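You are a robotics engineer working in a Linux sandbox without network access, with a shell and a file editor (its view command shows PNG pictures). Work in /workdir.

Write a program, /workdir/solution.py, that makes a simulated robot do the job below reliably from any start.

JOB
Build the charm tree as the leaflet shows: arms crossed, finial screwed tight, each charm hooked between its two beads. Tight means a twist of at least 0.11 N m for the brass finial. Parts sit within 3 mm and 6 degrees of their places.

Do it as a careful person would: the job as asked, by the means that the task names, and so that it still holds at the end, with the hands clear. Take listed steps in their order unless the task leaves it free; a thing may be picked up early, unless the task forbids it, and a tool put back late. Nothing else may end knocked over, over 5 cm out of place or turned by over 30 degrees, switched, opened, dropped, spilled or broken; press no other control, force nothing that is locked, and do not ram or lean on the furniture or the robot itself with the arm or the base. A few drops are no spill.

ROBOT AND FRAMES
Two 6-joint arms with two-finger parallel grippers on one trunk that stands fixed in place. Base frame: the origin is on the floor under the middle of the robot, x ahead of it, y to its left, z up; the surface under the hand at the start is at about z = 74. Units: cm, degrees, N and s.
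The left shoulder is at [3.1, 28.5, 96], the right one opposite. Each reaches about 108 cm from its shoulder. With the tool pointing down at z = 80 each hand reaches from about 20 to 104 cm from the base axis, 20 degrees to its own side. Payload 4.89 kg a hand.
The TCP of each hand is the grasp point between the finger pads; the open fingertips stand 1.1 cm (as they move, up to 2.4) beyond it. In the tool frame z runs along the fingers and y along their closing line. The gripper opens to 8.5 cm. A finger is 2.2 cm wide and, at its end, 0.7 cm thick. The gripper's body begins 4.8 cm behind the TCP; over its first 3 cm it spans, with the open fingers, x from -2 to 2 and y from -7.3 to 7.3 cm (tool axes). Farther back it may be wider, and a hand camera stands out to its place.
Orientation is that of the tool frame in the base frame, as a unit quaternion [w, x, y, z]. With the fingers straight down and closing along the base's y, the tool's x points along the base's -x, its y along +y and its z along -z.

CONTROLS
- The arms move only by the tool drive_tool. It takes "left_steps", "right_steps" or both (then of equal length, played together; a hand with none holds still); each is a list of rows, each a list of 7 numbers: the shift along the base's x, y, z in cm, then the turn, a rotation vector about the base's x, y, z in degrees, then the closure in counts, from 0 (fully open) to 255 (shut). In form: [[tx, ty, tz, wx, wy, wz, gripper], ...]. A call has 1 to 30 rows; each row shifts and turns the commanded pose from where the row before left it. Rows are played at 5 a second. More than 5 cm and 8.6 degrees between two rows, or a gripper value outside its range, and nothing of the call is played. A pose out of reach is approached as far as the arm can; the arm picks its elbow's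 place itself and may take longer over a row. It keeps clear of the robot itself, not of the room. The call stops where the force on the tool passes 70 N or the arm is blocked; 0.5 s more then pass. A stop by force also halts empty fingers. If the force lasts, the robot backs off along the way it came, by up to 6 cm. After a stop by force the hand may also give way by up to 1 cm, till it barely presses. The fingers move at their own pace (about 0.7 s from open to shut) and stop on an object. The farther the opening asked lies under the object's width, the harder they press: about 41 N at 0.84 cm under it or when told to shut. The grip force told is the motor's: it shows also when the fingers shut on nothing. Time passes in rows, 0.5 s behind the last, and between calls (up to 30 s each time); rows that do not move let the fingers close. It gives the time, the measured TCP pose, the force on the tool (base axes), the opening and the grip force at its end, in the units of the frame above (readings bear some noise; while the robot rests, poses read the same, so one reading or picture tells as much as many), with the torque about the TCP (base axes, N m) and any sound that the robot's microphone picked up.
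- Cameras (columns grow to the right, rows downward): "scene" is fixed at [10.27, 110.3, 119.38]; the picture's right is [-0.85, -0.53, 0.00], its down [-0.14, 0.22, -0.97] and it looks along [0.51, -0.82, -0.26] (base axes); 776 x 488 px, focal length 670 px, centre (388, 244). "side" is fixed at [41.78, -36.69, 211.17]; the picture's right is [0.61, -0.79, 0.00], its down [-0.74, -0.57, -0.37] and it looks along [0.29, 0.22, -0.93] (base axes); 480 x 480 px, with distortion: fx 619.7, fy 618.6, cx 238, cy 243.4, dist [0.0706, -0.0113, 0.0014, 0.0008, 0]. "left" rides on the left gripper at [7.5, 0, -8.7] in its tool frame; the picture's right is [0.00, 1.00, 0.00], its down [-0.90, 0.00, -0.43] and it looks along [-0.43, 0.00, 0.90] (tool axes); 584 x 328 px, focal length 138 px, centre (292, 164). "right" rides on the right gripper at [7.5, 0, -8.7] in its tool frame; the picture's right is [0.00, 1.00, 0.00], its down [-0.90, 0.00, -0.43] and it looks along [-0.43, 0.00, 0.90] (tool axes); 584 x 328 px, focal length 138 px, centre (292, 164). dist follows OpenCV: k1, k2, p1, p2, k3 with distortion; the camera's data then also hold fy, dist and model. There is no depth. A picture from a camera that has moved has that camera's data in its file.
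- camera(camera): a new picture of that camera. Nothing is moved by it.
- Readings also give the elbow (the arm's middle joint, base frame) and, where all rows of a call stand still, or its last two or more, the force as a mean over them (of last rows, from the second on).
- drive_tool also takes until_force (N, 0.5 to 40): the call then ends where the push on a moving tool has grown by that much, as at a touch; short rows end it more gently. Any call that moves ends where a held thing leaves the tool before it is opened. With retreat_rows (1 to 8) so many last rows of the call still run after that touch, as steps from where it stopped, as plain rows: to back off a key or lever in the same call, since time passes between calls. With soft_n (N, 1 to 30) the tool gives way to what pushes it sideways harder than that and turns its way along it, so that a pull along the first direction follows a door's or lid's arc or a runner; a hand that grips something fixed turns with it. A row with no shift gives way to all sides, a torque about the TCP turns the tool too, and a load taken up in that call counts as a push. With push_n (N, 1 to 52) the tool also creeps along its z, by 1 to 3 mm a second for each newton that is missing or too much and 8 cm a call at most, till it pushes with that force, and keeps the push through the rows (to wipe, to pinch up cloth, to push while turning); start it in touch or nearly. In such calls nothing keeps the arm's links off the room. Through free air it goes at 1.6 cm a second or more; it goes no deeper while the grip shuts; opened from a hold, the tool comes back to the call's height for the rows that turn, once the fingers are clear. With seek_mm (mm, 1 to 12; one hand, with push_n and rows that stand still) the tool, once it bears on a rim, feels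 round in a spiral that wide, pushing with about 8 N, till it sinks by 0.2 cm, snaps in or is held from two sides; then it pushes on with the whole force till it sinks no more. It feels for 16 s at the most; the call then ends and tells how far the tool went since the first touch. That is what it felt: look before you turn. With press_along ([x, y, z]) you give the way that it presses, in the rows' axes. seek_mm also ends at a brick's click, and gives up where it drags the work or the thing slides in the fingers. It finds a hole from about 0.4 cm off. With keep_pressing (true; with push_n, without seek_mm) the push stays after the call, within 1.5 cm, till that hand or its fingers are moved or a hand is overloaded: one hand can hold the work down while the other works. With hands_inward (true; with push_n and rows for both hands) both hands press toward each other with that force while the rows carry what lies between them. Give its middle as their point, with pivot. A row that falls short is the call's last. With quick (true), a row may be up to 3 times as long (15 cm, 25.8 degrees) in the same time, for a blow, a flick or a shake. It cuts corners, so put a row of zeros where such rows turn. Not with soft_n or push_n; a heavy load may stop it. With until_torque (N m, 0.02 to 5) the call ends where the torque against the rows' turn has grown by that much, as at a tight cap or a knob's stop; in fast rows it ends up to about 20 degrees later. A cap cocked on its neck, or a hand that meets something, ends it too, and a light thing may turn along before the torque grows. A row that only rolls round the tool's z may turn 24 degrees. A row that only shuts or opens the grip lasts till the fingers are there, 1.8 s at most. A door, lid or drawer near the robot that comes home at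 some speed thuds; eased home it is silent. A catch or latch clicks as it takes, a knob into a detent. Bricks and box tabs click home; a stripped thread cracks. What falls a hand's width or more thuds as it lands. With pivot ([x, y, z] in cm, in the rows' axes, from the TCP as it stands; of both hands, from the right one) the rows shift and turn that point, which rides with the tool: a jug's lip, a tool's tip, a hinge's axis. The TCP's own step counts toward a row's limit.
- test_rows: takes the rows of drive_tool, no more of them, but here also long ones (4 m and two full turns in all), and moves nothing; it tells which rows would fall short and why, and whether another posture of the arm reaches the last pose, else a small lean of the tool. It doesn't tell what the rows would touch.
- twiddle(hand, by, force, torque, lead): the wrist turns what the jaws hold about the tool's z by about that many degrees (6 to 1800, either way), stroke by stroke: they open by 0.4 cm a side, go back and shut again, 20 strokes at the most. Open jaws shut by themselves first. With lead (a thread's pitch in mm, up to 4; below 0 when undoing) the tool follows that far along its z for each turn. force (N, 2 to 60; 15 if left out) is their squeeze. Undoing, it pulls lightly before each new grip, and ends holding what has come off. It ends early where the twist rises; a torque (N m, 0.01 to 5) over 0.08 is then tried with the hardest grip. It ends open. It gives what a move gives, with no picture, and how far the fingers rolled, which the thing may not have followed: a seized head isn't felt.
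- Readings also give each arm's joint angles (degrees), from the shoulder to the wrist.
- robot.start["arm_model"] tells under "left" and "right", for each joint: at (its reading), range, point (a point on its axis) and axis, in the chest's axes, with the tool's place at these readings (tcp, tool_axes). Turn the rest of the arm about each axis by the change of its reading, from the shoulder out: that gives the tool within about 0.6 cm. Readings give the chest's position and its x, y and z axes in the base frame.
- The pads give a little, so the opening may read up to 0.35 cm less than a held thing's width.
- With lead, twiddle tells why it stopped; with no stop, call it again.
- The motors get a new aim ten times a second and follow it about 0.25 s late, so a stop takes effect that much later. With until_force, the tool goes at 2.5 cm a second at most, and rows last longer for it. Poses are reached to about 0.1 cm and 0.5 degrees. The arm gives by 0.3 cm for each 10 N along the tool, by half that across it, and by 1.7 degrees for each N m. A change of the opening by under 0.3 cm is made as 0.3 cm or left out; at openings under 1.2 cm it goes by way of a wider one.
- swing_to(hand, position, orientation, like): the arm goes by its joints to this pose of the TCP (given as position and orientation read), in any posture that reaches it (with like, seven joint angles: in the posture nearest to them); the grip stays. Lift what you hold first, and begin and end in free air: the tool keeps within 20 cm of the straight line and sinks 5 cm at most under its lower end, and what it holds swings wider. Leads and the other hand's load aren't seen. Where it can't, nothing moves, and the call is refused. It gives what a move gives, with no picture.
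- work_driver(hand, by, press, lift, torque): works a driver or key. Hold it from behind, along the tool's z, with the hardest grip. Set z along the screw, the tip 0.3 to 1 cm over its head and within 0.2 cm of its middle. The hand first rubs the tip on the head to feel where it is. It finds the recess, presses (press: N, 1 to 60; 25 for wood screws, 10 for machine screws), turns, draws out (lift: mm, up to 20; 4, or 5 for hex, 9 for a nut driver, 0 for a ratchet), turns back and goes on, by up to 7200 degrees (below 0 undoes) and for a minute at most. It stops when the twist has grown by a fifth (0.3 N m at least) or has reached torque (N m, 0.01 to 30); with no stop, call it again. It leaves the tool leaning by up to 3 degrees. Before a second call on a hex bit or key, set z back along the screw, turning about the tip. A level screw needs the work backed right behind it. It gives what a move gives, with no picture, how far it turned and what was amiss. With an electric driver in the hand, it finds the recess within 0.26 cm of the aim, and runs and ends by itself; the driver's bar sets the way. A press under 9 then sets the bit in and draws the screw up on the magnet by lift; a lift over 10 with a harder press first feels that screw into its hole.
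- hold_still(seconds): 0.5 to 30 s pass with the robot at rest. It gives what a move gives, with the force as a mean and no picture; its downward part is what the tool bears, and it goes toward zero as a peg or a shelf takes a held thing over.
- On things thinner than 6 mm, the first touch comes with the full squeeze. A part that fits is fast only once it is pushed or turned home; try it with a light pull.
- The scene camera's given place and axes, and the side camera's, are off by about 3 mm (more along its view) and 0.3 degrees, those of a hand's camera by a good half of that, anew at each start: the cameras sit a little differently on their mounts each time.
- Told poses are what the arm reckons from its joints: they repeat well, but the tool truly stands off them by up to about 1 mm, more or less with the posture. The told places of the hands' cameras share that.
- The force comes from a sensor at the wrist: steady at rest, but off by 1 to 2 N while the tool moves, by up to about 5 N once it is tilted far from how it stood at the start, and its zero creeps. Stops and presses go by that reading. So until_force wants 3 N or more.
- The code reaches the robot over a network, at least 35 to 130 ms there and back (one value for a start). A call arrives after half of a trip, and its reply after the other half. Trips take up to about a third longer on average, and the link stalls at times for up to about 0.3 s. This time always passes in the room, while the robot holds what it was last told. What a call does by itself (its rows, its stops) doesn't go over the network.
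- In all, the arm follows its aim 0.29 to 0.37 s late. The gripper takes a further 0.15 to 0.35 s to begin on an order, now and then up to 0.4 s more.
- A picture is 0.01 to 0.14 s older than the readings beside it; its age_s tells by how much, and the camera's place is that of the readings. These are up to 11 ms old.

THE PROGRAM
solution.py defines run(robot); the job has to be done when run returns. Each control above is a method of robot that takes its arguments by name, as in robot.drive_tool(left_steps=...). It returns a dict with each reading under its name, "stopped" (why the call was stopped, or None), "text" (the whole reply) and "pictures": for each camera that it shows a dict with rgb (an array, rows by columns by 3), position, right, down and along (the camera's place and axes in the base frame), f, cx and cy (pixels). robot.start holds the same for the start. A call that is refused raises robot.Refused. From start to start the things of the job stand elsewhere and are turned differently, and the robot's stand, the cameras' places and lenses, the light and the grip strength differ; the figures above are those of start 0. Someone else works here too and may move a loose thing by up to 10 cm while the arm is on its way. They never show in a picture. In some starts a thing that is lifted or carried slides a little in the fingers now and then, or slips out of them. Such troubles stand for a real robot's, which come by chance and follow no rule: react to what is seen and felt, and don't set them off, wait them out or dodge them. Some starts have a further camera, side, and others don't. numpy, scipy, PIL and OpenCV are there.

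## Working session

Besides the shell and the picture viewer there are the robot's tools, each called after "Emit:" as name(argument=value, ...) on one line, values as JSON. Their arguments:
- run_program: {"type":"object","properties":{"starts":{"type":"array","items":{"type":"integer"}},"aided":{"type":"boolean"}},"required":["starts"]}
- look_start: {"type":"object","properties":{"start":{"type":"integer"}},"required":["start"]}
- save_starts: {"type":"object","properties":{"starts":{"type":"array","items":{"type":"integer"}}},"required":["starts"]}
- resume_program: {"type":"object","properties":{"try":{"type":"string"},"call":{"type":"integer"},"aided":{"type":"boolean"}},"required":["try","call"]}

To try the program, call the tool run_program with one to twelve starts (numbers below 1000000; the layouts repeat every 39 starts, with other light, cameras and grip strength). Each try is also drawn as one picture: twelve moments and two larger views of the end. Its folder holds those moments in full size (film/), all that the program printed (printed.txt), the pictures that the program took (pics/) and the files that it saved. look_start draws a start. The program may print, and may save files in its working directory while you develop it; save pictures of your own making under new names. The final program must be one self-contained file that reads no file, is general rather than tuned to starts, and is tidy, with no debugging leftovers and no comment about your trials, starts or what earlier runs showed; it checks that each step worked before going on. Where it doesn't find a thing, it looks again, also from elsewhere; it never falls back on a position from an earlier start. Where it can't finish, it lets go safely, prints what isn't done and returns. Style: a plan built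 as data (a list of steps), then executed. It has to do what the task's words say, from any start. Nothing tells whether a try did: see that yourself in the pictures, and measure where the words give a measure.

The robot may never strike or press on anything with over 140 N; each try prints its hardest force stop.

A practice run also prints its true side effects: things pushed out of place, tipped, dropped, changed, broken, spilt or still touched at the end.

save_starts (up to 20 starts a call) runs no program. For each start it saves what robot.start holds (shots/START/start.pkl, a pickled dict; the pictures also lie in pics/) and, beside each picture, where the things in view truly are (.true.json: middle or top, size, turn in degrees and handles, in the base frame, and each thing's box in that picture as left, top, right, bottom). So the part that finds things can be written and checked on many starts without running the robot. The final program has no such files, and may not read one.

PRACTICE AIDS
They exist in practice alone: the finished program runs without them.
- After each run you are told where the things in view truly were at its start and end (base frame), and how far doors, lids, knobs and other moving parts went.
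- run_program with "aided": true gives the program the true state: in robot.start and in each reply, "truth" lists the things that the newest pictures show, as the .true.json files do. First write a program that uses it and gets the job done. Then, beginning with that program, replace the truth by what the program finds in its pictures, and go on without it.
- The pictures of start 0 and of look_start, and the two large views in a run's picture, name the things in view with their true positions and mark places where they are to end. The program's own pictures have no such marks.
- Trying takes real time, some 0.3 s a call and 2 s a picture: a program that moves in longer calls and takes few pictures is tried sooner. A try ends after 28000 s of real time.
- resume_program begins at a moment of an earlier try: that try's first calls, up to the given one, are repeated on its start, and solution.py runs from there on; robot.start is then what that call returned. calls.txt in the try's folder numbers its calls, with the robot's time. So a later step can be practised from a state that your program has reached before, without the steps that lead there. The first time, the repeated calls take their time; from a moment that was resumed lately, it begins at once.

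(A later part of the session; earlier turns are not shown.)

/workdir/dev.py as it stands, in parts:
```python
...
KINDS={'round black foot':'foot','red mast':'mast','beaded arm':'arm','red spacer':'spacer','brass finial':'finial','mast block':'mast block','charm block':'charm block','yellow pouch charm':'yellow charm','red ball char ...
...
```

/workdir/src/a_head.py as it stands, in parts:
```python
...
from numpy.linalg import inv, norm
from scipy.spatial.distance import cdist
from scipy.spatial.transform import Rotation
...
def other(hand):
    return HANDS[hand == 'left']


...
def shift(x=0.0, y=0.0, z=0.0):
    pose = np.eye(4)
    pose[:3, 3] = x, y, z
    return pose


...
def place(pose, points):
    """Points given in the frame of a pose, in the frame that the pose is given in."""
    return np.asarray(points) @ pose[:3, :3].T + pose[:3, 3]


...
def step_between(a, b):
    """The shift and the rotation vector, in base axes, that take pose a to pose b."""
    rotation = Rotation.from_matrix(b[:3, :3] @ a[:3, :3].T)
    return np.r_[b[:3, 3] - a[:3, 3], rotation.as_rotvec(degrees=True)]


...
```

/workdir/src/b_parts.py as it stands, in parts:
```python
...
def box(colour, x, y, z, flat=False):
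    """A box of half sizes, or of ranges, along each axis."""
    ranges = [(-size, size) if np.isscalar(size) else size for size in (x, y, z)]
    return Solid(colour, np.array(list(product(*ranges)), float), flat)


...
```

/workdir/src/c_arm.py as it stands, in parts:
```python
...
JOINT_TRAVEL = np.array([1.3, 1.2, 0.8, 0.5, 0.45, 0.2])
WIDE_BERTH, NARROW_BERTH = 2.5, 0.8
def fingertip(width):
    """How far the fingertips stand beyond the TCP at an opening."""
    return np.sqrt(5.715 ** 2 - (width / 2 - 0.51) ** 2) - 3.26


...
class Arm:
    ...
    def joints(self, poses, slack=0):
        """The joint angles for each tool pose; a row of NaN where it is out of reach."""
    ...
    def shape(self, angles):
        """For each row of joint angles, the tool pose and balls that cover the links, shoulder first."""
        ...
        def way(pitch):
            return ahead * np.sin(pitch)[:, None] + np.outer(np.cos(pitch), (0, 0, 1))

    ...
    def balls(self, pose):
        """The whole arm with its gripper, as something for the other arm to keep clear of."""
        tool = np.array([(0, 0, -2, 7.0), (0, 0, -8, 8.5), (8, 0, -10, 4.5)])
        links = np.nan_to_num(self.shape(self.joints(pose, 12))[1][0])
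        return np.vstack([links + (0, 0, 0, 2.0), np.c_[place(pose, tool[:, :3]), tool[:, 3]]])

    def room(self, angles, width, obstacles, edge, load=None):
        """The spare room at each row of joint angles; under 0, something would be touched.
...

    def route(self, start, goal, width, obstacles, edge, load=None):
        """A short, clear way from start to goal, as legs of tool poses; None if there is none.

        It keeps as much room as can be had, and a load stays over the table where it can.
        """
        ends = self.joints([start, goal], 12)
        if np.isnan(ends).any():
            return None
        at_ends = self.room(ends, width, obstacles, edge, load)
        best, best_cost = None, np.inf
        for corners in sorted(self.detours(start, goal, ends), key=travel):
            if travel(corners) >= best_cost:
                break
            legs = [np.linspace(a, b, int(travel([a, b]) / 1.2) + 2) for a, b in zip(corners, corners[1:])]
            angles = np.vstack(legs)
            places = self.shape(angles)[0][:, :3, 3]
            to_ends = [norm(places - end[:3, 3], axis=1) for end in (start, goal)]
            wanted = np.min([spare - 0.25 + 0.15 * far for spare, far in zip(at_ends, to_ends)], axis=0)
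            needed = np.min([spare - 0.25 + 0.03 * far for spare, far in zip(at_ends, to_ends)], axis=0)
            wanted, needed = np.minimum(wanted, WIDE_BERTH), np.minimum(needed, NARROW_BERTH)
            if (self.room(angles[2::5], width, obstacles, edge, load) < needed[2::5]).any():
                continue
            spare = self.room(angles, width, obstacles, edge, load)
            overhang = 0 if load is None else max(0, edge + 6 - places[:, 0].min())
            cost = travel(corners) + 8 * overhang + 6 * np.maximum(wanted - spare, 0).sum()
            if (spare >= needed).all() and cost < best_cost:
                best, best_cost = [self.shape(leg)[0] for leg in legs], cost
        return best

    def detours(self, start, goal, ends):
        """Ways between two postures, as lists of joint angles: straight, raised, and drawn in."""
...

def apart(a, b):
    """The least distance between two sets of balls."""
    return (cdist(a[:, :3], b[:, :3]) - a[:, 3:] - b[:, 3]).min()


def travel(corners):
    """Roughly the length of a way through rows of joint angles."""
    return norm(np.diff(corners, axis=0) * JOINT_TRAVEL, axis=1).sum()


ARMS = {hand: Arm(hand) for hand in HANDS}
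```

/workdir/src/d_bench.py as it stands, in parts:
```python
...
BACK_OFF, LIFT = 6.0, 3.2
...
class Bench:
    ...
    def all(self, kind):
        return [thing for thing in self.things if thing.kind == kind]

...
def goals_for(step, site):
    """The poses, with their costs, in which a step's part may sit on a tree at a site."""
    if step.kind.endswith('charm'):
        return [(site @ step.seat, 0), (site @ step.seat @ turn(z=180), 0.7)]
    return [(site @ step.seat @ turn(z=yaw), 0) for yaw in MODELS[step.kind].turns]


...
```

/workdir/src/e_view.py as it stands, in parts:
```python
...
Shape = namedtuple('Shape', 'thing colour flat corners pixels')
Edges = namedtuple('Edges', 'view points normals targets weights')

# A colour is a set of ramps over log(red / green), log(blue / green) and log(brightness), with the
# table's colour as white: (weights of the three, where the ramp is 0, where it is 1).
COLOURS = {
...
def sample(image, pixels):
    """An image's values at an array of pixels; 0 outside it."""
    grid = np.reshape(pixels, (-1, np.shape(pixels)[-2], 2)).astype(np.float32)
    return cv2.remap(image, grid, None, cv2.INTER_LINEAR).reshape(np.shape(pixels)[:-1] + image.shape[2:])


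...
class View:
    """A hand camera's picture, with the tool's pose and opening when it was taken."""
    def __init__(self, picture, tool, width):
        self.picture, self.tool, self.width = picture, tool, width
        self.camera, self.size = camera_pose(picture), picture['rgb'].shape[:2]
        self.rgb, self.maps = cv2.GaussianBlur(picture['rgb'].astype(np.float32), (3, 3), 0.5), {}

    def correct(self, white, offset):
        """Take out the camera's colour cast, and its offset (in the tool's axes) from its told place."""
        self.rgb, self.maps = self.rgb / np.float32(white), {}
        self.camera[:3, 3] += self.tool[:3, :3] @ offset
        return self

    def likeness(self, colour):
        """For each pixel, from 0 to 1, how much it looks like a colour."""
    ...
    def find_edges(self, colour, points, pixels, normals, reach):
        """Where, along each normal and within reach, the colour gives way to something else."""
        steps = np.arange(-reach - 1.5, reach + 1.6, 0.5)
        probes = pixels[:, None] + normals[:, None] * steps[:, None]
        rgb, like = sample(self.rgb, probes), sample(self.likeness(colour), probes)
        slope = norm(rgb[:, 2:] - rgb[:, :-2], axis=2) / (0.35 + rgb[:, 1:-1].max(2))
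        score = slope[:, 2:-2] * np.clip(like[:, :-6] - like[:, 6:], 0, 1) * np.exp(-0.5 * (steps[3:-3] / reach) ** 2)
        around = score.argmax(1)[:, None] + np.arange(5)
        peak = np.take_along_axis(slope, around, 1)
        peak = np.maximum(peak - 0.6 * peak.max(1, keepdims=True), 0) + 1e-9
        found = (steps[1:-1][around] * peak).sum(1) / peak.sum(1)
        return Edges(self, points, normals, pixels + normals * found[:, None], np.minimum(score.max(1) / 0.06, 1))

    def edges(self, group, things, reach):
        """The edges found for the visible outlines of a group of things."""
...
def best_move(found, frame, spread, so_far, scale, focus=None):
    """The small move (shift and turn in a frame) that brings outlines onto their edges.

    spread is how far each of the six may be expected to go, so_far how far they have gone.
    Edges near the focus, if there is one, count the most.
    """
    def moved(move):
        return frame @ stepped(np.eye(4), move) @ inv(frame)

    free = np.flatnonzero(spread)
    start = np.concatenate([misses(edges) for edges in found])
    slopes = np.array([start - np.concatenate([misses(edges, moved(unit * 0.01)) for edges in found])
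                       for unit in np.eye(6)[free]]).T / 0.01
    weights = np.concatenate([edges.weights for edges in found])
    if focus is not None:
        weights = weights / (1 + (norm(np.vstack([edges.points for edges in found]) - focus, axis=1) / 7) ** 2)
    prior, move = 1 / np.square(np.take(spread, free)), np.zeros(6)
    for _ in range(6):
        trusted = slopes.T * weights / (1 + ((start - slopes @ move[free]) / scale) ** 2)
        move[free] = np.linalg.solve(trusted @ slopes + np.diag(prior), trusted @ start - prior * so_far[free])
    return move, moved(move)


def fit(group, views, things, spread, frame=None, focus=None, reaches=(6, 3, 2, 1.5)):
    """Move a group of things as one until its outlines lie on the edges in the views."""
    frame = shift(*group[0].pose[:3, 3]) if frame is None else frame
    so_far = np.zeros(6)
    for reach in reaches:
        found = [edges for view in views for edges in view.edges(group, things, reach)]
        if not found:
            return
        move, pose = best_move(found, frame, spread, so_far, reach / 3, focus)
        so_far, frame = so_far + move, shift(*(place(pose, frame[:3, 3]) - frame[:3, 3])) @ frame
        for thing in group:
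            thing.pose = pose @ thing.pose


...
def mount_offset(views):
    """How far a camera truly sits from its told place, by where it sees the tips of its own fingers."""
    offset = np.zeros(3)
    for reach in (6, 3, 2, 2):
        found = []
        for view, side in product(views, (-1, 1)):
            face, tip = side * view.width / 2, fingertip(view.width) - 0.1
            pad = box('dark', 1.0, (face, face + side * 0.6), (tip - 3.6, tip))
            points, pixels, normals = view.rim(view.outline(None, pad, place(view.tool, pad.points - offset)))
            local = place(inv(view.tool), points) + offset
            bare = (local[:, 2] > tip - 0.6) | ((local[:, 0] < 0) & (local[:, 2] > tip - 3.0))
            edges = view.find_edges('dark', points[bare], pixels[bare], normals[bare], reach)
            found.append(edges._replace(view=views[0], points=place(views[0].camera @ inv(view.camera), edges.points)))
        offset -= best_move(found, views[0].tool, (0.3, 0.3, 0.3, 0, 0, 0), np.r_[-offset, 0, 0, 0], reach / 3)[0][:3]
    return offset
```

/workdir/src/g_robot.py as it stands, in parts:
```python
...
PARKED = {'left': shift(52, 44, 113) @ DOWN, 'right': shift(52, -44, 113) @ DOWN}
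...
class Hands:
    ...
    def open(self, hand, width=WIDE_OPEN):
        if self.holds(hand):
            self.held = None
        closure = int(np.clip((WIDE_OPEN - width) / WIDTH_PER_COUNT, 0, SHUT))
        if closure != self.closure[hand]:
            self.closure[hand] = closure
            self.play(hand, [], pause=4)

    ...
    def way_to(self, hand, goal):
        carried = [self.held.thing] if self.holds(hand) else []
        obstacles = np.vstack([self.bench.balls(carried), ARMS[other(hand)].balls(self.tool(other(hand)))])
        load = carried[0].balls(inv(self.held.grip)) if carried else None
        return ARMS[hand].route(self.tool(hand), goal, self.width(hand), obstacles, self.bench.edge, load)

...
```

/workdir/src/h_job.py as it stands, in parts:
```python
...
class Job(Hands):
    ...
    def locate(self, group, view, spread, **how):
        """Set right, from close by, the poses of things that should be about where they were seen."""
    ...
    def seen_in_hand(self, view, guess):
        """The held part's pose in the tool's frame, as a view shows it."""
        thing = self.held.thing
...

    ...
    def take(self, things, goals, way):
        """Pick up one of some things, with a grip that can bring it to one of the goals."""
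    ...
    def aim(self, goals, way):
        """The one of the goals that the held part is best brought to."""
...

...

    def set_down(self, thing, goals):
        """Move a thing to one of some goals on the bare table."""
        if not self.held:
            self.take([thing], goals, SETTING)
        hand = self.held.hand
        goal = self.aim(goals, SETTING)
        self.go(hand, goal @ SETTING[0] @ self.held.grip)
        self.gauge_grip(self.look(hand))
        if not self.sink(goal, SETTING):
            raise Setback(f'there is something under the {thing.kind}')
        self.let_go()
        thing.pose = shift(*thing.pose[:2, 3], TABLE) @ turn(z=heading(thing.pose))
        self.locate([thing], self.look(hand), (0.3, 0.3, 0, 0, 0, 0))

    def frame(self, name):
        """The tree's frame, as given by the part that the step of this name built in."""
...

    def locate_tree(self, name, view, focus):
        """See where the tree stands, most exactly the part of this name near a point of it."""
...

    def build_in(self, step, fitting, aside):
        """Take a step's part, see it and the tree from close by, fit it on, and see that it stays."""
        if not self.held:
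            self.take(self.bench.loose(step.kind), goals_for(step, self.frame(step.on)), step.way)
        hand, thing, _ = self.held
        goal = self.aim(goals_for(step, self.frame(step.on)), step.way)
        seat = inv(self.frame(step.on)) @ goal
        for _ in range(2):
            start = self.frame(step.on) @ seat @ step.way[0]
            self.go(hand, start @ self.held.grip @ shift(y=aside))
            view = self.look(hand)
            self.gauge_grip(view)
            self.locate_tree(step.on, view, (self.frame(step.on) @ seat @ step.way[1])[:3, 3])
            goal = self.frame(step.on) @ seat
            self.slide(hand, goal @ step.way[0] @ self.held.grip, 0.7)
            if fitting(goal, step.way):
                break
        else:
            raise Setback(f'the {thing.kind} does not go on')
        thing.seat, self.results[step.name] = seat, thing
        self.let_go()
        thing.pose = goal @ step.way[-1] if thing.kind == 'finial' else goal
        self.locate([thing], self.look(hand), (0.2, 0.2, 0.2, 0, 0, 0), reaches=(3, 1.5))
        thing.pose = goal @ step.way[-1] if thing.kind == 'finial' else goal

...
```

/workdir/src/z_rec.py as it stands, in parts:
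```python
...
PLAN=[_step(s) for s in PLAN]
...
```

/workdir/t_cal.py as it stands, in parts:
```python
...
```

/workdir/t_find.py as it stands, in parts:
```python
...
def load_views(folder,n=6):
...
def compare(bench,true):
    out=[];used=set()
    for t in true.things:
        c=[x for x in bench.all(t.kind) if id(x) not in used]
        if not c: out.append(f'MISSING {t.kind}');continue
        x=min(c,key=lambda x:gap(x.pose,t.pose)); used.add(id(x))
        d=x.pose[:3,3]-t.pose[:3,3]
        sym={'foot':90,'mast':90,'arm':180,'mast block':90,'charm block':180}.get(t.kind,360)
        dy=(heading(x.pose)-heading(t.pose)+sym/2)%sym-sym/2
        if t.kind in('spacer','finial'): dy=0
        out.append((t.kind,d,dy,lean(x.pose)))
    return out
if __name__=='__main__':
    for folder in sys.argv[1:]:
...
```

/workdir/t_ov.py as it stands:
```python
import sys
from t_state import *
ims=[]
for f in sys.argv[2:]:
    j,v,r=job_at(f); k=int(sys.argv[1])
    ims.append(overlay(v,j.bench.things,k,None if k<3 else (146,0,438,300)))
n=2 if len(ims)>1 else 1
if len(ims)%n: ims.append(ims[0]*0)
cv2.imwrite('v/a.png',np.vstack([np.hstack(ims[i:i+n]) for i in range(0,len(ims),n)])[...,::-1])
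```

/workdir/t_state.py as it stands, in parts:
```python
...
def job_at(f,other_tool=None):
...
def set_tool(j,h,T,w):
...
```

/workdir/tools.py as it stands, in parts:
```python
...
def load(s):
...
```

```bash
cd /workdir && cat > t_replay.py <<'EOF'
from t_state import *
from t_find import load_views
import glob,sys
MID={'foot':1.8,'mast':11.15,'arm':.7,'spacer':2,'finial':1.7,'mast block':1.3,'charm block':1.5}
def terr(thing,truth,pose=None):
    ts=[t for t in truth if KINDS.get(t['name'])==thing.kind]
    if not ts: return np.full(3,np.nan)
    mid=place(thing.pose if pose is None else pose,(0,0,MID.get(thing.kind,-4.52)))
    t=min(ts,key=lambda t:norm(mid-t['centre'])); return mid-t['centre']
def replay(folder,out,verbose=False):
    lenses=load_views(folder)[1]; last=None; hover=np.zeros(3)
    for f in sorted(glob.glob(folder+'/v[0-9]*.pkl'))[6:]:
        j,v,r=job_at(f); v=View(r['picture'],r['tool'],r['width']).correct(*lenses[r['hand']]); j.lenses=lenses
        R=r['tool'][:3,:3]; flat=lambda e:np.r_[(e*(1,1,0))@R[:,1], np.cross(R[:,1],(0,0,1))@e, e[2]]
        tag=r['tag'].split('-')[0]
        if tag=='take' and not j.held:
            p=place(r['tool'],(0,0,7.5)); t=min([t for t in j.bench.things if t.seat is None and 'block' not in t.kind],key=lambda t:(norm(t.balls()[:,:3]-p,axis=1)).min())
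            if norm(terr(t,r['truth']))>1: continue
            try: j.locate_loose(t,v) if hasattr(j,'locate_loose') else j.locate([t],v,(0.4,0.4,0,0,0,2 if t.kind=='arm' else 0))
            except Setback as e: print(f,e)
            out.setdefault('hover '+t.kind.split()[-1],[]).append((flat(terr(t,r['truth'])),f))
        elif tag=='take':
            t=j.held.thing; e0=terr(t,r['truth']); true=shift(*-e0)@t.pose
            last=j.seen_in_hand(v,inv(r['tool'])@true); ref=inv(r['tool'])@true
            out.setdefault('grip '+t.kind.split()[-1],[]).append((step_between(shift(z=-1.4)@ref,shift(z=-1.4)@last)[[0,2,4]],f))
        elif tag in('build_in','set_down') and j.held and last is not None:
            t=j.held.thing; now=j.seen_in_hand(v,last)
            P=now@inv(last)@ref
            out.setdefault('slide '+t.kind.split()[-1],[]).append((np.r_[(terr(t,r['truth'],r['tool']@P)@R)[[0,2]],step_between(last,now)[4]],f))
            if tag=='build_in':
                step=next(s for s in PLAN if s.name not in j.results and s.kind)
                part=j.results[step.on]; focus=(j.frame(step.on)@step.seat@step.way[1])[:3,3]
                try: j.locate_tree(step.on,v,focus)
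                except Setback as e: print(f,e)
                e=terr(part,r['truth'])
                if part.kind=='mast':
                    e=e+(place(part.pose,(0,0,22))-place(part.pose,(0,0,11.15)))*(1,1,0)
                out.setdefault('tree '+part.kind,[]).append((flat(e),f))
if __name__=='__main__':
    np.set_printoptions(precision=2,suppress=True,linewidth=200)
    out={}
    for folder in sys.argv[1:]: replay(folder,out)
    for k in sorted(out):
        a=np.array([x for x,f in out[k]]); ok=np.isfinite(a).all(1); a=a[ok]; fs=[f for (x,f),o in zip(out[k],ok) if o]
        w=np.argmax(abs(a[:,:2]).max(1))
        print('%-13s n%3d'%(k,len(a)),'mean',a.mean(0),'sd',a.std(0),'worst',a[w],fs[w][5:])
EOF
mkdir -p keep/1 && cp runs/012_start1/v00*.pkl runs/012_start1/v01[0-3].pkl keep/1/ && export OMP_NUM_THREADS=1 && python3 t_replay.py keep/1 runs/012_start{4,9,24} > v/before.txt 2>&1 &
cd /workdir; sleep 3; python3 - <<'EOF'
p='/workdir/src/e_view.py'; s=open(p).read()
s=s.replace('''        self.rgb, self.maps = cv2.GaussianBlur(picture['rgb'].astype(np.float32), (3, 3), 0.5), {}
''','''        self.light = cv2.GaussianBlur(picture['rgb'].astype(np.float32) ** GAMMA, (3, 3), 0.5)
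        self.rgb, self.maps = self.light ** (1 / GAMMA), {}
''')
s=s.replace('''        self.rgb, self.maps = self.rgb / np.float32(white), {}
''','''        self.rgb, self.light, self.maps = self.rgb / np.float32(white), self.light / np.float32(white) ** GAMMA, {}
''')
s=s.replace('''        rgb, like = sample(self.rgb, probes), sample(self.likeness(colour), probes)
        slope = norm(rgb[:, 2:] - rgb[:, :-2], axis=2) / (0.35 + rgb[:, 1:-1].max(2))
        score = slope[:, 2:-2] * np.clip(like[:, :-6] - like[:, 6:], 0, 1) * np.exp(-0.5 * (steps[3:-3] / reach) ** 2)
''','''        light, like = sample(self.light, probes), sample(self.likeness(colour), probes)
        slope = norm(light[:, 2:] - light[:, :-2], axis=2)
        score = slope[:, 2:-2] / (0.12 + np.maximum(light[:, :-6], light[:, 6:]).max(2))
        score *= np.clip(like[:, :-6] - like[:, 6:], 0, 1) * np.exp(-0.5 * (steps[3:-3] / reach) ** 2)
''').replace("np.minimum(score.max(1) / 0.06, 1)","np.minimum(score.max(1) / 0.08, 1)")
s=s.replace("Edges = namedtuple('Edges', 'view points normals targets weights')\n","Edges = namedtuple('Edges', 'view points normals targets weights')\n\nGAMMA = 2.2\n")
a=s.index("    prior, move = 1 / np.square"); b=s.index("def fit(")
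s=s[:a]+'''    swelling = np.repeat(np.eye(len(found)), [len(edges.points) for edges in found], axis=0)
    slopes = np.c_[slopes, swelling]
    prior = 1 / np.square(np.r_[np.take(spread, free), np.full(len(found), SWELLING)])
    solution, gone = np.zeros(len(prior)), np.r_[so_far[free], np.zeros(len(found))]
    for _ in range(6):
        trusted = slopes.T * weights / (1 + ((start - slopes @ solution) / scale) ** 2)
        solution = np.linalg.solve(trusted @ slopes + np.diag(prior), trusted @ start - prior * gone)
    move = np.zeros(6)
    move[free] = solution[:len(free)]
    return move, moved(move)


'''+s[b:]
s=s.replace("GAMMA = 2.2\n","GAMMA = 2.2\nSWELLING = 0.4\n")
s=s.replace("    Edges near the focus, if there is one, count the most.","    Each colour may look up to about SWELLING pixels fatter or thinner than it is, which says nothing\n    of its distance. Edges near the focus, if there is one, count the most.")
s=s.replace("fingertip(view.width) - 0.1\n            pad = box('dark', 1.0,","fingertip(view.width) - 0.1\n            pad = box('dark', 1.05,")
open(p,'w').write(s)
EOF
export OMP_NUM_THREADS=1; python3 t_cal.py runs/010_start{0,4,6,9,10,13,14,21,24,28,38} | tail -1; wait; cat v/before.txt
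```

```text
[ 0.033  0.054 -0.087 -0.03  -0.062  0.128 -0.073 -0.005 -0.039] [0.14  0.087 0.177 0.059 0.055 0.059 0.123 0.131 0.144]
grip arm      n  6 mean [-0.01  0.14 -1.61] sd [0.1  0.02 0.48] worst [ 0.06  0.17 -0.96] 012_start4/v024.pkl
grip charm    n 24 mean [-0.1   0.1  -0.11] sd [0.06 0.08 0.75] worst [-0.18  0.27 -0.08] 012_start4/v046.pkl
grip finial   n  3 mean [-0.12  0.09 -0.6 ] sd [0.03 0.07 0.37] worst [-0.16  0.19 -1.11] 012_start9/v039.pkl
grip foot     n  4 mean [-0.04  0.09  0.98] sd [0.05 0.04 0.3 ] worst [-0.1   0.16  0.52] 012_start24/v008.pkl
grip mast     n  4 mean [ 0.01  0.62 -1.29] sd [0.02 0.34 1.37] worst [-0.01  1.04 -2.98] 1/v012.pkl
grip spacer   n  4 mean [-0.06  0.05 -3.87] sd [0.04 0.09 1.68] worst [-0.11  0.16 -4.85] 012_start9/v008.pkl
hover arm     n  7 mean [ 0.03 -0.02  0.  ] sd [0.08 0.12 0.  ] worst [-0.01 -0.16  0.  ] 012_start4/v023.pkl
hover charm   n 24 mean [-0.    0.03 -0.02] sd [0.05 0.06 0.  ] worst [-0.13 -0.06 -0.02] 012_start24/v040.pkl
hover finial  n  3 mean [-0.07  0.03  0.  ] sd [0.03 0.02 0.  ] worst [-0.1   0.03  0.  ] 012_start4/v027.pkl
hover foot    n  4 mean [0.01 0.03 0.  ] sd [0.03 0.03 0.  ] worst [0.01 0.07 0.  ] 1/v007.pkl
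hover mast    n  4 mean [-0.03  0.49  0.05] sd [0.02 0.49 0.  ] worst [-0.02  1.33  0.05] 1/v011.pkl
hover spacer  n  4 mean [ 0.01 -0.09  0.  ] sd [0.05 0.07 0.  ] worst [ 0.08 -0.19  0.  ] 012_start4/v019.pkl
slide arm     n  6 mean [-0.02 -0.01  0.28] sd [0.06 0.06 0.26] worst [-0.15 -0.04  0.27] 012_start9/v036.pkl
slide charm   n 24 mean [-0.01  0.04  0.22] sd [0.11 0.12 0.9 ] worst [-0.33  0.14 -1.31] 012_start24/v060.pkl
slide finial  n  3 mean [-0.01  0.11 -0.79] sd [0.01 0.05 0.7 ] worst [0.01 0.18 0.2 ] 012_start9/v040.pkl
slide foot    n  4 mean [-0.01 -0.   -0.02] sd [0.03 0.05 0.14] worst [-0.05 -0.07 -0.12] 012_start9/v020.pkl
slide mast    n  4 mean [-0.23  0.03  2.11] sd [0.16 0.14 1.06] worst [-0.5  -0.15  3.88] 1/v013.pkl
slide spacer  n  4 mean [ 0.07 -0.1  -0.44] sd [0.05 0.15 3.53] worst [-0.   -0.31  2.48] 012_start9/v009.pkl
tree arm      n 24 mean [ 0.03  0.04 -0.06] sd [0.09 0.06 0.05] worst [ 0.17  0.03 -0.11] 012_start4/v055.pkl
tree foot     n  4 mean [-0.04  0.03  0.  ] sd [0.02 0.04 0.  ] worst [-0.03  0.06  0.  ] 012_start4/v013.pkl
tree mast     n 12 mean [ 0.   -0.06  0.05] sd [0.04 0.06 0.  ] worst [-0.03 -0.15  0.05] 012_start4/v025.pkl
```

```bash
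cd /workdir && sed -i "s/fingertip(view.width) - 0.1$/fingertip(view.width)/; s/pad = box('dark', 1.05,/pad = box('dark', 1.1,/" src/e_view.py && export OMP_NUM_THREADS=1; python3 t_cal.py runs/010_start{0,4,6,9,10,13,14,21,24,28,38} | tail -1 & python3 t_replay.py keep/1 runs/012_start{4,9,24}; wait
```

```text
[-0.015  0.055 -0.01   0.017 -0.062  0.051 -0.074 -0.003 -0.039] [0.142 0.085 0.175 0.062 0.053 0.057 0.123 0.131 0.145]
grip arm      n  6 mean [ 0.05 -0.03 -0.46] sd [0.1  0.01 0.52] worst [ 0.16 -0.01 -0.96] 012_start9/v027.pkl
grip charm    n 24 mean [-0.07  0.06 -0.23] sd [0.05 0.04 0.73] worst [-0.17  0.03 -0.54] 012_start24/v055.pkl
grip finial   n  3 mean [-0.08 -0.   -0.31] sd [0.02 0.04 0.43] worst [-0.11  0.05 -0.88] 012_start9/v039.pkl
grip foot     n  4 mean [-0.05  0.05  0.41] sd [0.04 0.03 0.12] worst [-0.12  0.1   0.22] 1/v008.pkl
grip mast     n  4 mean [-0.    0.21 -0.55] sd [0.03 0.12 0.48] worst [-0.01  0.31 -1.02] 1/v012.pkl
grip spacer   n  4 mean [-0.05  0.02 -3.46] sd [0.02 0.07 1.7 ] worst [-0.07  0.1  -5.15] 012_start9/v031.pkl
hover arm     n  7 mean [ 0.03 -0.01  0.  ] sd [0.08 0.11 0.  ] worst [0.14 0.09 0.  ] 012_start24/v030.pkl
hover charm   n 24 mean [-0.    0.03 -0.02] sd [0.06 0.06 0.  ] worst [ 0.02  0.17 -0.02] 012_start9/v052.pkl
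hover finial  n  3 mean [-0.06  0.04  0.  ] sd [0.03 0.01 0.  ] worst [-0.1   0.05  0.  ] 012_start4/v027.pkl
hover foot    n  4 mean [0.01 0.01 0.  ] sd [0.03 0.04 0.  ] worst [-0.01  0.07  0.  ] 1/v007.pkl
hover mast    n  4 mean [-0.03  0.09  0.05] sd [0.02 0.06 0.  ] worst [-0.03  0.17  0.05] 1/v011.pkl
hover spacer  n  4 mean [ 0.01 -0.06  0.  ] sd [0.05 0.07 0.  ] worst [ 0.08 -0.16  0.  ] 012_start4/v019.pkl
slide arm     n  6 mean [ 0.01 -0.04  0.17] sd [0.05 0.04 0.4 ] worst [-0.08 -0.11  0.46] 012_start9/v036.pkl
slide charm   n 24 mean [0.01 0.   0.18] sd [0.08 0.1  0.77] worst [ 0.18 -0.33  1.77] 012_start9/v080.pkl
slide finial  n  3 mean [ 0.01  0.06 -0.08] sd [0.02 0.05 0.54] worst [ 0.03  0.14 -0.26] 012_start9/v040.pkl
slide foot    n  4 mean [-0.02 -0.    0.01] sd [0.03 0.05 0.11] worst [-0.05 -0.08  0.02] 012_start9/v020.pkl
slide mast    n  4 mean [-0.06 -0.01  0.07] sd [0.03 0.03 0.55] worst [-0.11  0.02  0.4 ] 1/v013.pkl
slide spacer  n  4 mean [ 0.02 -0.03 -0.21] sd [0.06 0.11 2.48] worst [-0.07 -0.21  1.77] 012_start9/v009.pkl
tree arm      n 24 mean [ 0.01  0.03 -0.03] sd [0.08 0.06 0.04] worst [ 0.15  0.01 -0.  ] 012_start4/v055.pkl
tree foot     n  4 mean [-0.03  0.1   0.  ] sd [0.02 0.11 0.  ] worst [-0.04  0.2   0.  ] 1/v013.pkl
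tree mast     n 12 mean [-0.   -0.04  0.05] sd [0.04 0.05 0.  ] worst [-0.03 -0.11  0.05] 012_start4/v025.pkl
```

```bash
cd /workdir && cat > t_moves.py <<'EOF'
import pickle,sys,glob,numpy as np
for folder in sys.argv[1:]:
    known={}
    for f in sorted(glob.glob(folder+'/v[0-9]*.pkl')):
        r=pickle.load(open(f,'rb'))
        for t in r['truth'] or []:
            c=np.array(t['centre']); L=known.setdefault(t['name'],[])
            near=[i for i,(p,y) in enumerate(L) if np.linalg.norm(p-c)<0.35]
            if near: continue
            n=2 if ('arm' in t['name'].split() or t['name'].endswith('charm')) else 1
            held=r['held'] is not None and np.linalg.norm(r['tool'][:3,3]-c)<9
            if len(L)>=n and not held and not r['tag'].startswith(('build_in','set_down','screw')):
                d=min(L,key=lambda q:np.linalg.norm(q[0]-c))
                print(folder[5:],f[-8:-4],r['tag'],'%.0f'%r['time'],t['name'],d[0],d[1],'->',c,t['yaw'],t.get('tilt',''))
            L.append((c,t['yaw']))
EOF
python3 t_moves.py runs/012_start{4,9,24,1}; grep -A4 "c053" runs/012_start24/log.txt | head; sed -n '52,60p' runs/012_start24/calls.txt; python3 t_ov.py 2 runs/012_start24/v015.pkl runs/012_start24/v018.pkl runs/012_start9/v011.pkl runs/012_start9/v014.pkl
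```

```text
012_start9 v011 take-new 97 round black foot [90.9 10.8 75.8] -7.0 -> [88.1 15.8 75.8] -13.0 0
012_start9 v054 look_around-survey 709 red ball charm [70.1 -5.1 79.9] -97.0 -> [ 49.6  43.9 107.3] -90.0 30
012_start24 v016 look_around-survey 154 beaded arm [81.4 31.8 74.7] -91.0 -> [87.1 32.9 74.7] -91.0 0
012_start24 v048 look_around-survey 645 yellow pouch charm [ 71.8 -23.9 103.9] -90.0 -> [ 52.8 -44.  106.9] -90.0 10
012_start1 v015 look_around-survey 249 red mast [72.  -7.1 90. ] -136.0 -> [ 50.4  44.1 113.1] -90.0 59
 134.0 c053 look v015 left take-new (81.4 31.6 82.6) tilt 1
 134.0 c053   locate 1 moved (-0.08 0.07 0.00) arm err (-0.06 -0.15 0.00) yaw 0.4 lean 0.0/0 match 0.69
 140.9 c056 SETBACK in take the arm is not rightly in the fingers
 140.9 c056 !! FAILED lower arm the arm is not rightly in the fingers
 154.2 c062 look v016 right look_around-survey (71.0 -24.0 110.0) tilt 0
 157.0 c064 look v017 right look_around-survey (91.0 -16.0 108.0) tilt 15
52 134.0 s drive_tool
53 134.2 s camera
54 135.4 s drive_tool
55 138.5 s drive_tool
56 140.9 s drive_tool
57 143.0 s drive_tool
58 145.1 s drive_tool
59 149.1 s drive_tool
60 152.1 s drive_tool
```

View /workdir/v/a.png

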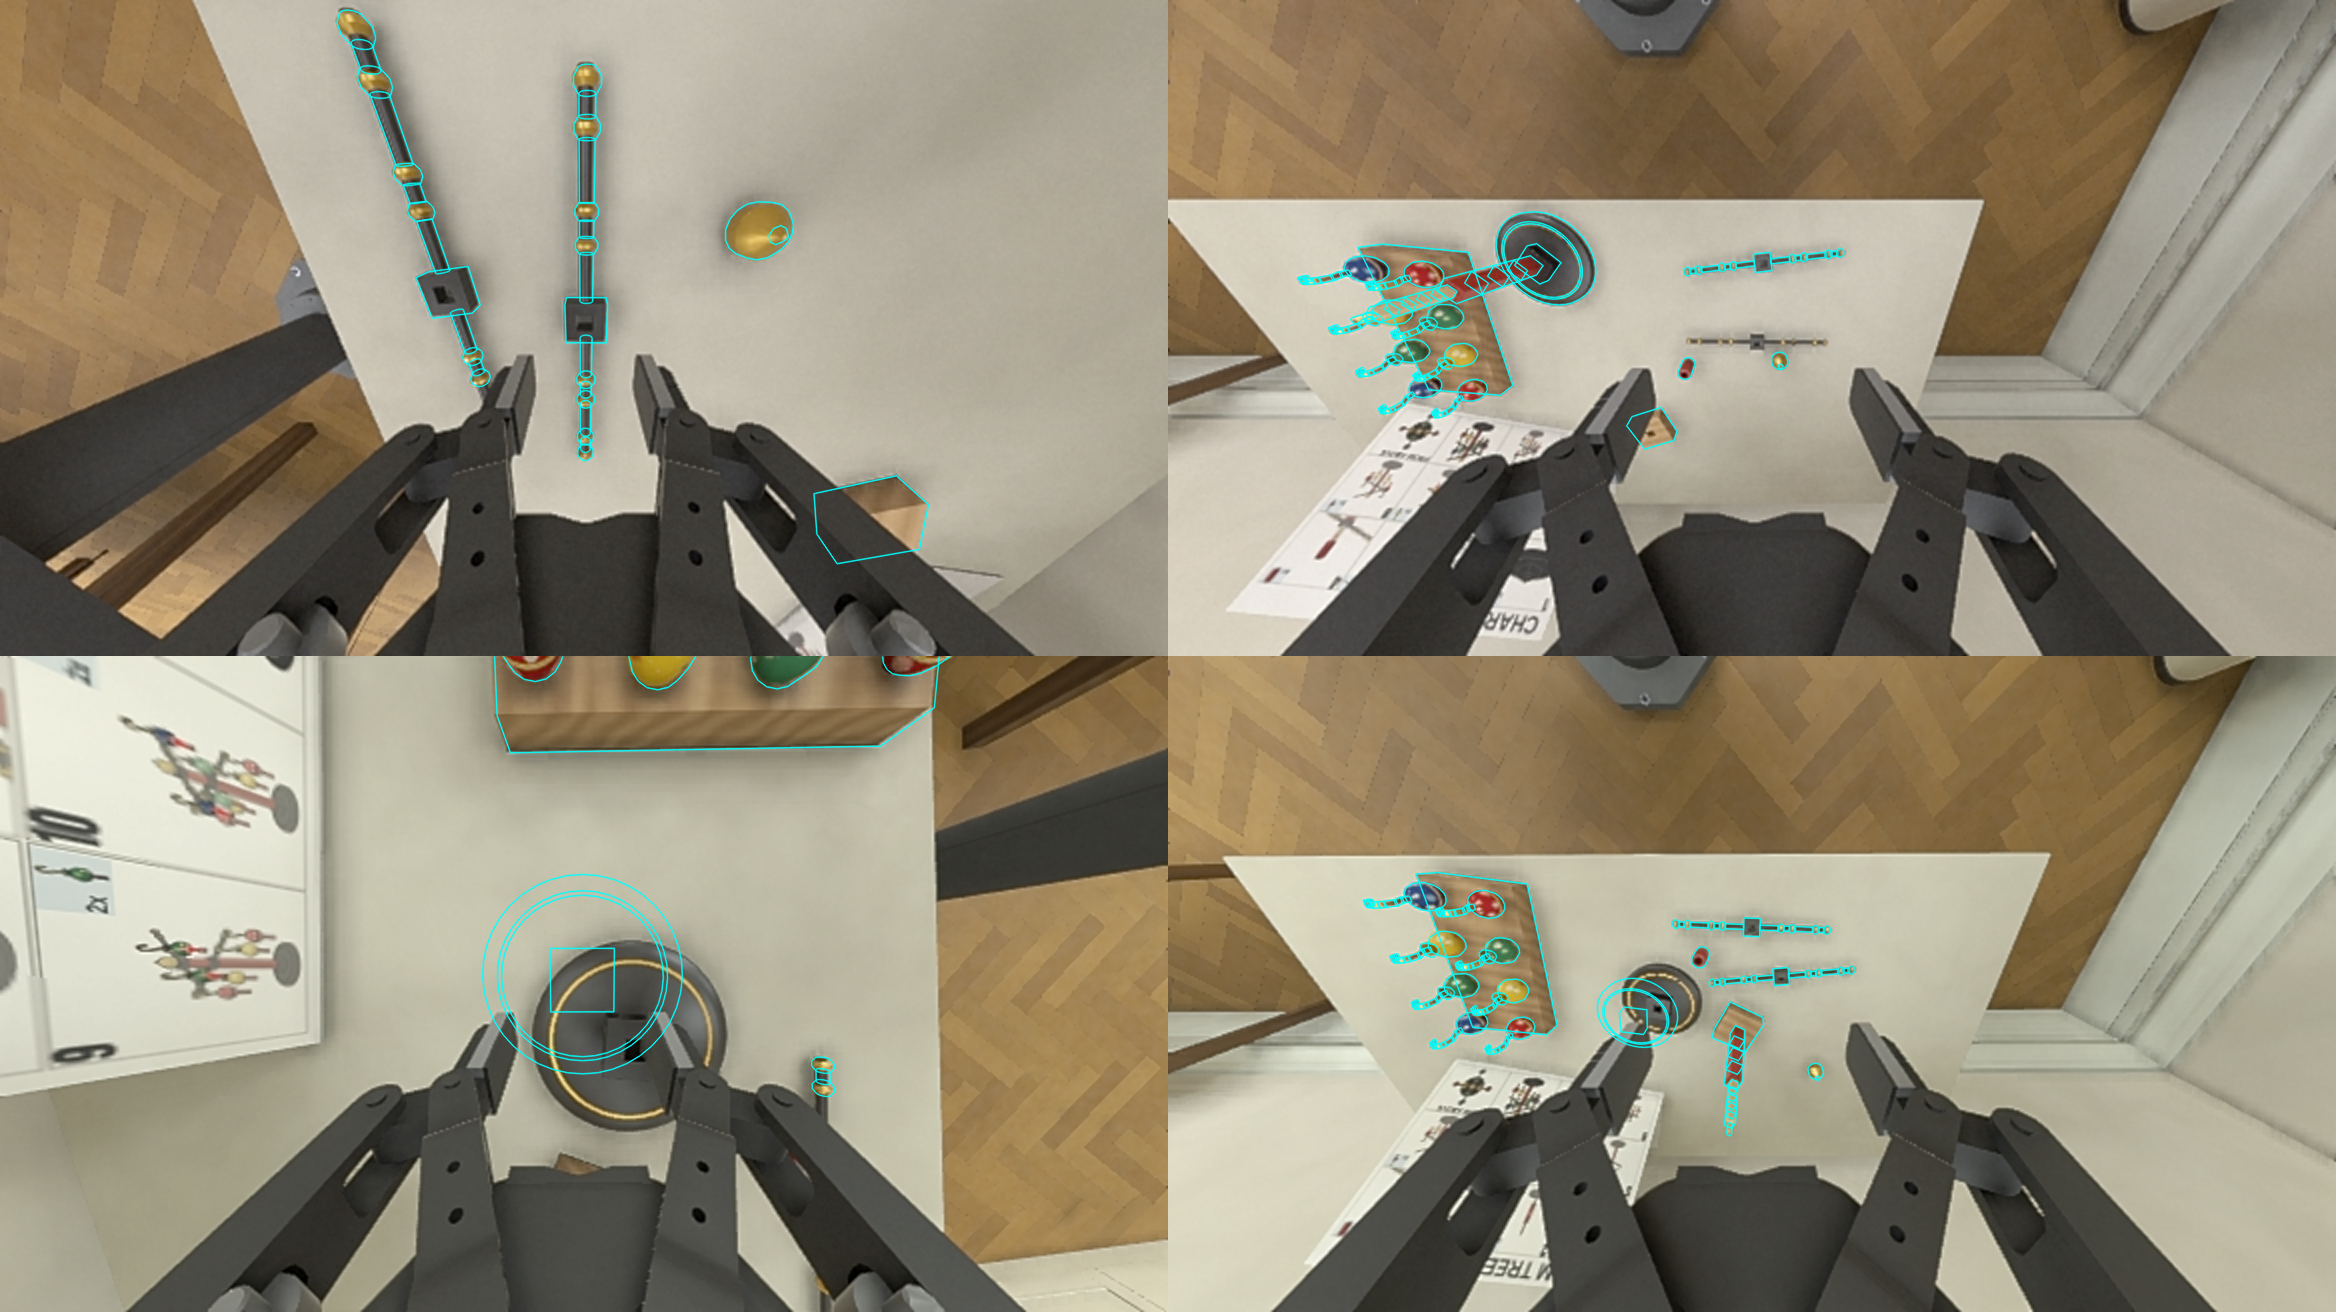

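```bash
cd /workdir && cat > t1.py <<'EOF'
from t_state import *
import time
np.set_printoptions(precision=1,suppress=True,linewidth=200)
for f in ('runs/012_start9/v053.pkl','runs/012_start24/v045.pkl'):
    j,v,r=job_at(f); h=r['hand']
    step=next(s for s in PLAN if s.name not in j.results and s.kind)
    S=shift(z=LIFT)@r['tool']; set_tool(j,h,S,r['width']); j.held.thing.pose=S@inv(j.held.grip)
    goal=j.aim(goals_for(step,j.frame(step.on)),step.way)
    T=goal@step.way[0]@j.held.grip
    A=ARMS[h]; ends=A.joints([S,T]); print(h,step.name,S[:3,3],T[:3,3],T[:3,2],'\n',ends, 'tree',j.site[:3,3])
    obst=np.vstack([j.bench.balls([j.held.thing]),ARMS[other(h)].balls(PARKED[other(h)])]); load=j.held.thing.balls(inv(j.held.grip))
    print('ends',A.room(ends,1.9,obst,j.bench.edge,load))
    res=[]
    for c in A.detours(S,T,ends):
        ang=np.vstack([np.linspace(a,b,int(travel([a,b])/1.2)+2) for a,b in zip(c,c[1:])]); sp=A.room(ang,1.9,obst,j.bench.edge,load); P=A.shape(ang)[0][:,:3,3]
        res.append((round(sp.min(),2),P[sp.argmin()],A.shape(c)[0][1:-1,:3,3].ravel()))
    for x in sorted(res,key=lambda x:-x[0])[:4]: print(x)
EOF
python3 t1.py
```

```text
left first red charm [69.3 -5.  89.2] [77.3 20.4 94.4] [-0.  -0.5 -0.9] 
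 [[ 30.2  39.3  87.3 154.6 101.1  20.1]
 [ -3.2  35.6  76.6 109.4  59.6 -95.4]] tree [73.   8.5 74. ]
ends [1.  1.9]
(np.float64(0.72), array([76.6, 20.4, 98.8]), array([ 63.3,  -5. , 114. ,  71.3,  20.4, 114. ]))
(np.float64(0.72), array([76.6, 20.4, 98.8]), array([ 63.3,  -5. , 114. ,  68.8,   7.6, 114. ,  71.3,  20.4, 114. ]))
(np.float64(0.56), array([69.3, -5.4, 92.4]), array([ 63.3,  -5. , 118. ,  71.3,  20.4, 118. ]))
(np.float64(0.56), array([69.3, -5.4, 92.4]), array([ 63.3,  -5. , 118. ,  68.8,   7.6, 118. ,  71.3,  20.4, 118. ]))
right second yellow charm [ 80.3 -24.4  89.2] [79.9 -1.5 94.5] [-0.1  0.1 -1. ] 
 [[ 2.7 47.5 57.2 95.1 88.5  7.7]
 [17.1 56.4 34.1 85.7 81.6 61. ]] tree [73.  -0.5 74. ]
ends [0.8 1.9]
(np.float64(0.25), array([84.4, -7.7, 93.1]), array([ 87.3, -13.1,  91.8]))
(np.float64(0.25), array([84.4, -7.7, 93.1]), array([ 87.3, -13.1,  91.8]))
(np.float64(0.25), array([84.4, -7.7, 93.1]), array([ 87.3, -13.1,  91.8]))
(np.float64(-0.28), array([82.9, -9. , 95.6]), array([ 86.3, -24.4,  98. ]))
```

```bash
cd /workdir && python3 - <<'EOF'
p='/workdir/src/c_arm.py'; s=open(p).read()
a=s.index('    def route('); b=s.index('def apart(')
s=s[:a]+'''    def waypoints(self, start, goal, ends):
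        """Postures to go by: over and behind both ends, and on a grid around the way between them."""
        poses = [shift(z=up) @ pose @ shift(z=-back) for pose in (start, goal)
                 for up, back in product((0, 3, 6, 10, 14, 19, 25), (0, 5)) if up or back]
        way = goal[:2, 3] - start[:2, 3]
        low, high = sorted((start[1, 3], goal[1, 3]))
        for x, y, z in product(range(50, 100, 8), np.arange(low - 16, high + 17, 8), range(90, 120, 8)):
            share = np.clip(((x, y) - start[:2, 3]) @ way / (way @ way + 1), 0, 1)
            poses.append(self.shape(ends[0] + share * (ends[1] - ends[0]))[0][0])
            poses[-1][:3, 3] = x, y, z
        angles = self.joints(poses)
        return angles[~np.isnan(angles[:, 0])]

    def route(self, start, goal, width, obstacles, edge, load=None):
        """A short, clear way from start to goal, as legs of tool poses; None if there is none.

        It keeps a wide berth where it can, and a load over the table. Legs are checked only once
        the shortest way leads through them.
        """
        ends = self.joints([start, goal], 12)
        if np.isnan(ends).any():
            return None
        at_ends = self.room(ends, width, obstacles, edge, load)

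        def penalties(angles):
            places = self.shape(angles)[0][:, :3, 3]
            far = cdist(places, [start[:3, 3], goal[:3, 3]])
            wanted = np.minimum((at_ends - 0.25 + 0.15 * far).min(1), WIDE_BERTH)
            needed = np.minimum((at_ends - 0.25 + 0.03 * far).min(1), NARROW_BERTH)
            spare = self.room(angles, width, obstacles, edge, load)
            overhang = np.maximum(edge + 6 - places[:, 0], 0) * (load is not None)
            return np.where(spare < needed, np.inf, 4 * np.maximum(wanted - spare, 0) + overhang)

        def leg(a, b):
            return np.linspace(stops[a], stops[b], int(lengths[a, b] / 1.2) + 2)

        stops = self.waypoints(start, goal, ends)
        stops = np.vstack([ends, stops[np.isfinite(penalties(stops))]])
        lengths = cdist(stops * JOINT_TRAVEL, stops * JOINT_TRAVEL)
        costs, checked = lengths + 5, set()
        for _ in range(1500):
            before, path = dijkstra(costs, indices=0, return_predecessors=True)[1], [1]
            while path[0] > 0:
                path.insert(0, before[path[0]])
            if path[0] < 0:
                break
            fresh = [pair for pair in zip(path, path[1:]) if pair not in checked]
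            if not fresh:
                return [self.shape(leg(a, b))[0] for a, b in zip(path, path[1:])]
            for a, b in fresh:
                costs[a, b] += penalties(leg(a, b)).sum()
            checked.update(fresh)
        return None


'''+s[b:]
a=s.index('def travel(corners)'); b=s.index('ARMS = ')
s=s[:a]+s[b:]
open(p,'w').write(s)
p='/workdir/src/a_head.py'; s=open(p).read()
s=s.replace("from scipy.spatial.distance","from scipy.sparse.csgraph import dijkstra\nfrom scipy.spatial.distance")
open(p,'w').write(s)
EOF
cat > t1.py <<'EOF'
from t_state import *
import time,glob
np.set_printoptions(precision=1,suppress=True,linewidth=200)
for f in [f for s in (9,24,4) for f in sorted(glob.glob(f'runs/012_start{s}/v0*.pkl'))]:
    r=pickle.load(open(f,'rb'))
    if not(r['tag'].startswith('take') and r['held']) or not r['results']: continue
    j,v,r=job_at(f); h=r['hand']
    step=next(s for s in PLAN if s.name not in j.results and s.kind)
    S=shift(z=LIFT)@r['tool']; set_tool(j,h,S,r['width']); j.held.thing.pose=S@inv(j.held.grip)
    goal=j.aim(goals_for(step,j.frame(step.on)),step.way)
    T=goal@step.way[0]@j.held.grip
    t=time.time(); w=j.way_to(h,T); t=time.time()-t
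    A=ARMS[h]; obst=j.bench.balls([j.held.thing]); load=j.held.thing.balls(inv(j.held.grip))
    print(f[9:],step.name,'%.1fs'%t,None if w is None else ('room %.1f'%A.room(A.joints(np.vstack(w),5),r['width'],obst,j.bench.edge,load).min(),[tuple(int(x) for x in l[0][:3,3]) for l in w]+[tuple(int(x) for x in w[-1][-1][:3,3])]))
EOF
OMP_NUM_THREADS=1 python3 t1.py
```

```text
start9/v023.pkl mast 0.1s ('room 1.3', [(93, 29, 90), (90, 24, 97), (73, 8, 91)])
start9/v027.pkl lower arm 0.2s ('room 1.2', [(83, 37, 79), (73, 8, 104), (73, 8, 101)])
start9/v031.pkl spacer 0.1s ('room 1.0', [(79, 23, 80), (79, 23, 99), (73, 8, 102)])
start9/v035.pkl upper arm 0.2s ('room 1.2', [(74, 32, 79), (74, 24, 106), (72, 8, 101)])
start9/v039.pkl finial 0.1s ('room 0.8', [(103, 44, 80), (90, 24, 98), (73, 8, 101)])
start9/v045.pkl first yellow charm 1.1s ('room 0.8', [(75, -13, 89), (73, 2, 114), (77, 14, 113), (77, 14, 94)])
start9/v049.pkl second yellow charm 1.2s ('room 0.8', [(83, -6, 89), (74, 1, 105), (68, 2, 105), (68, 2, 94)])
start9/v053.pkl first red charm 9.3s ('room 1.0', [(69, -4, 89), (66, -4, 93), (73, -12, 106), (81, 11, 114), (77, 20, 94)])
start9/v063.pkl second red charm 0.1s ('room 0.9', [(90, -7, 89), (76, -2, 94)])
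start9/v067.pkl first green charm 0.5s ('room 0.8', [(77, -5, 89), (74, -5, 113), (67, 4, 99)])
start9/v071.pkl second green charm 0.1s ('room 0.9', [(83, -14, 89), (78, 4, 99)])
start9/v075.pkl first blue charm 2.0s ('room 0.9', [(69, -13, 89), (73, -20, 98), (61, 4, 99)])
start9/v079.pkl second blue charm 0.9s ('room 0.9', [(89, -15, 89), (90, -7, 106), (73, 16, 114), (83, 12, 99)])
start24/v012.pkl mast 0.2s ('room 1.4', [(106, 10, 91), (90, 8, 98), (72, 0, 92)])
start24/v023.pkl lower arm 0.2s ('room 0.9', [(87, 32, 79), (82, 15, 97), (72, 0, 101)])
start24/v027.pkl spacer 0.1s ('room 0.9', [(91, 19, 80), (82, 7, 98), (72, 0, 102)])
start24/v031.pkl upper arm 0.2s ('room 1.2', [(72, 33, 79), (73, 15, 105), (72, 0, 101)])
start24/v035.pkl finial 0.2s ('room 0.8', [(91, 37, 79), (82, 15, 106), (72, 0, 101)])
start24/v041.pkl first yellow charm 2.5s ('room 0.8', [(87, -17, 89), (87, -17, 103), (70, 7, 113), (71, 6, 94)])
start24/v045.pkl second yellow charm 1.2s ('room 0.8', [(80, -24, 89), (74, -8, 114), (80, -2, 102), (79, -1, 94)])
start24/v055.pkl first red charm 6.0s ('room 0.9', [(73, -15, 89), (73, -15, 119), (67, 10, 109), (74, 8, 98), (67, 10, 94)])
start24/v059.pkl second red charm 0.1s ('room 0.9', [(94, -17, 89), (82, -17, 105), (78, -11, 94)])
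start24/v063.pkl first green charm 0.1s ('room 0.9', [(87, -24, 89), (82, -24, 98), (71, -7, 99)])
start24/v067.pkl second green charm 0.2s ('room 0.8', [(81, -16, 89), (73, -8, 114), (79, 0, 99)])
start24/v071.pkl first blue charm 0.1s ('room 1.0', [(73, -23, 89), (67, -11, 99)])
start24/v075.pkl second blue charm 0.5s ('room 1.0', [(93, -25, 89), (74, 6, 114), (77, 10, 99)])
start4/v012.pkl mast 0.2s ('room 1.3', [(107, 14, 90), (98, 4, 98), (72, -3, 91)])
start4/v016.pkl lower arm 0.2s ('room 1.2', [(77, 31, 79), (74, 4, 106), (73, -3, 101)])
start4/v020.pkl spacer 0.1s ('room 0.8', [(100, 24, 80), (98, 20, 90), (73, -3, 102)])
start4/v024.pkl upper arm 0.2s ('room 1.2', [(69, 28, 79), (74, 12, 105), (72, -3, 101)])
start4/v028.pkl finial 0.2s ('room 0.8', [(86, 33, 79), (74, 4, 106), (72, -3, 101)])
start4/v034.pkl first yellow charm 2.0s ('room 0.8', [(87, -20, 89), (87, -20, 103), (71, 3, 113), (71, 3, 94)])
start4/v038.pkl second yellow charm 1.0s ('room 0.8', [(80, -27, 89), (73, -11, 114), (82, -3, 97), (79, -4, 94)])
start4/v042.pkl first red charm 4.2s ('room 0.9', [(74, -18, 89), (74, -10, 113), (73, -2, 114), (73, 5, 106), (67, 7, 94)])
start4/v046.pkl second red charm 0.1s ('room 0.9', [(94, -20, 89), (82, -20, 105), (78, -14, 94)])
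start4/v050.pkl first green charm 0.1s ('room 0.9', [(87, -28, 89), (82, -28, 97), (71, -10, 99)])
start4/v054.pkl second green charm 2.6s ('room 0.8', [(81, -19, 89), (81, -19, 104), (73, -3, 114), (74, 4, 106), (74, 3, 99)])
start4/v058.pkl first blue charm 0.1s ('room 0.9', [(73, -26, 89), (67, -14, 99)])
start4/v062.pkl second blue charm 0.6s ('room 0.9', [(93, -28, 89), (74, 3, 114), (74, 11, 106), (77, 7, 99)])
```

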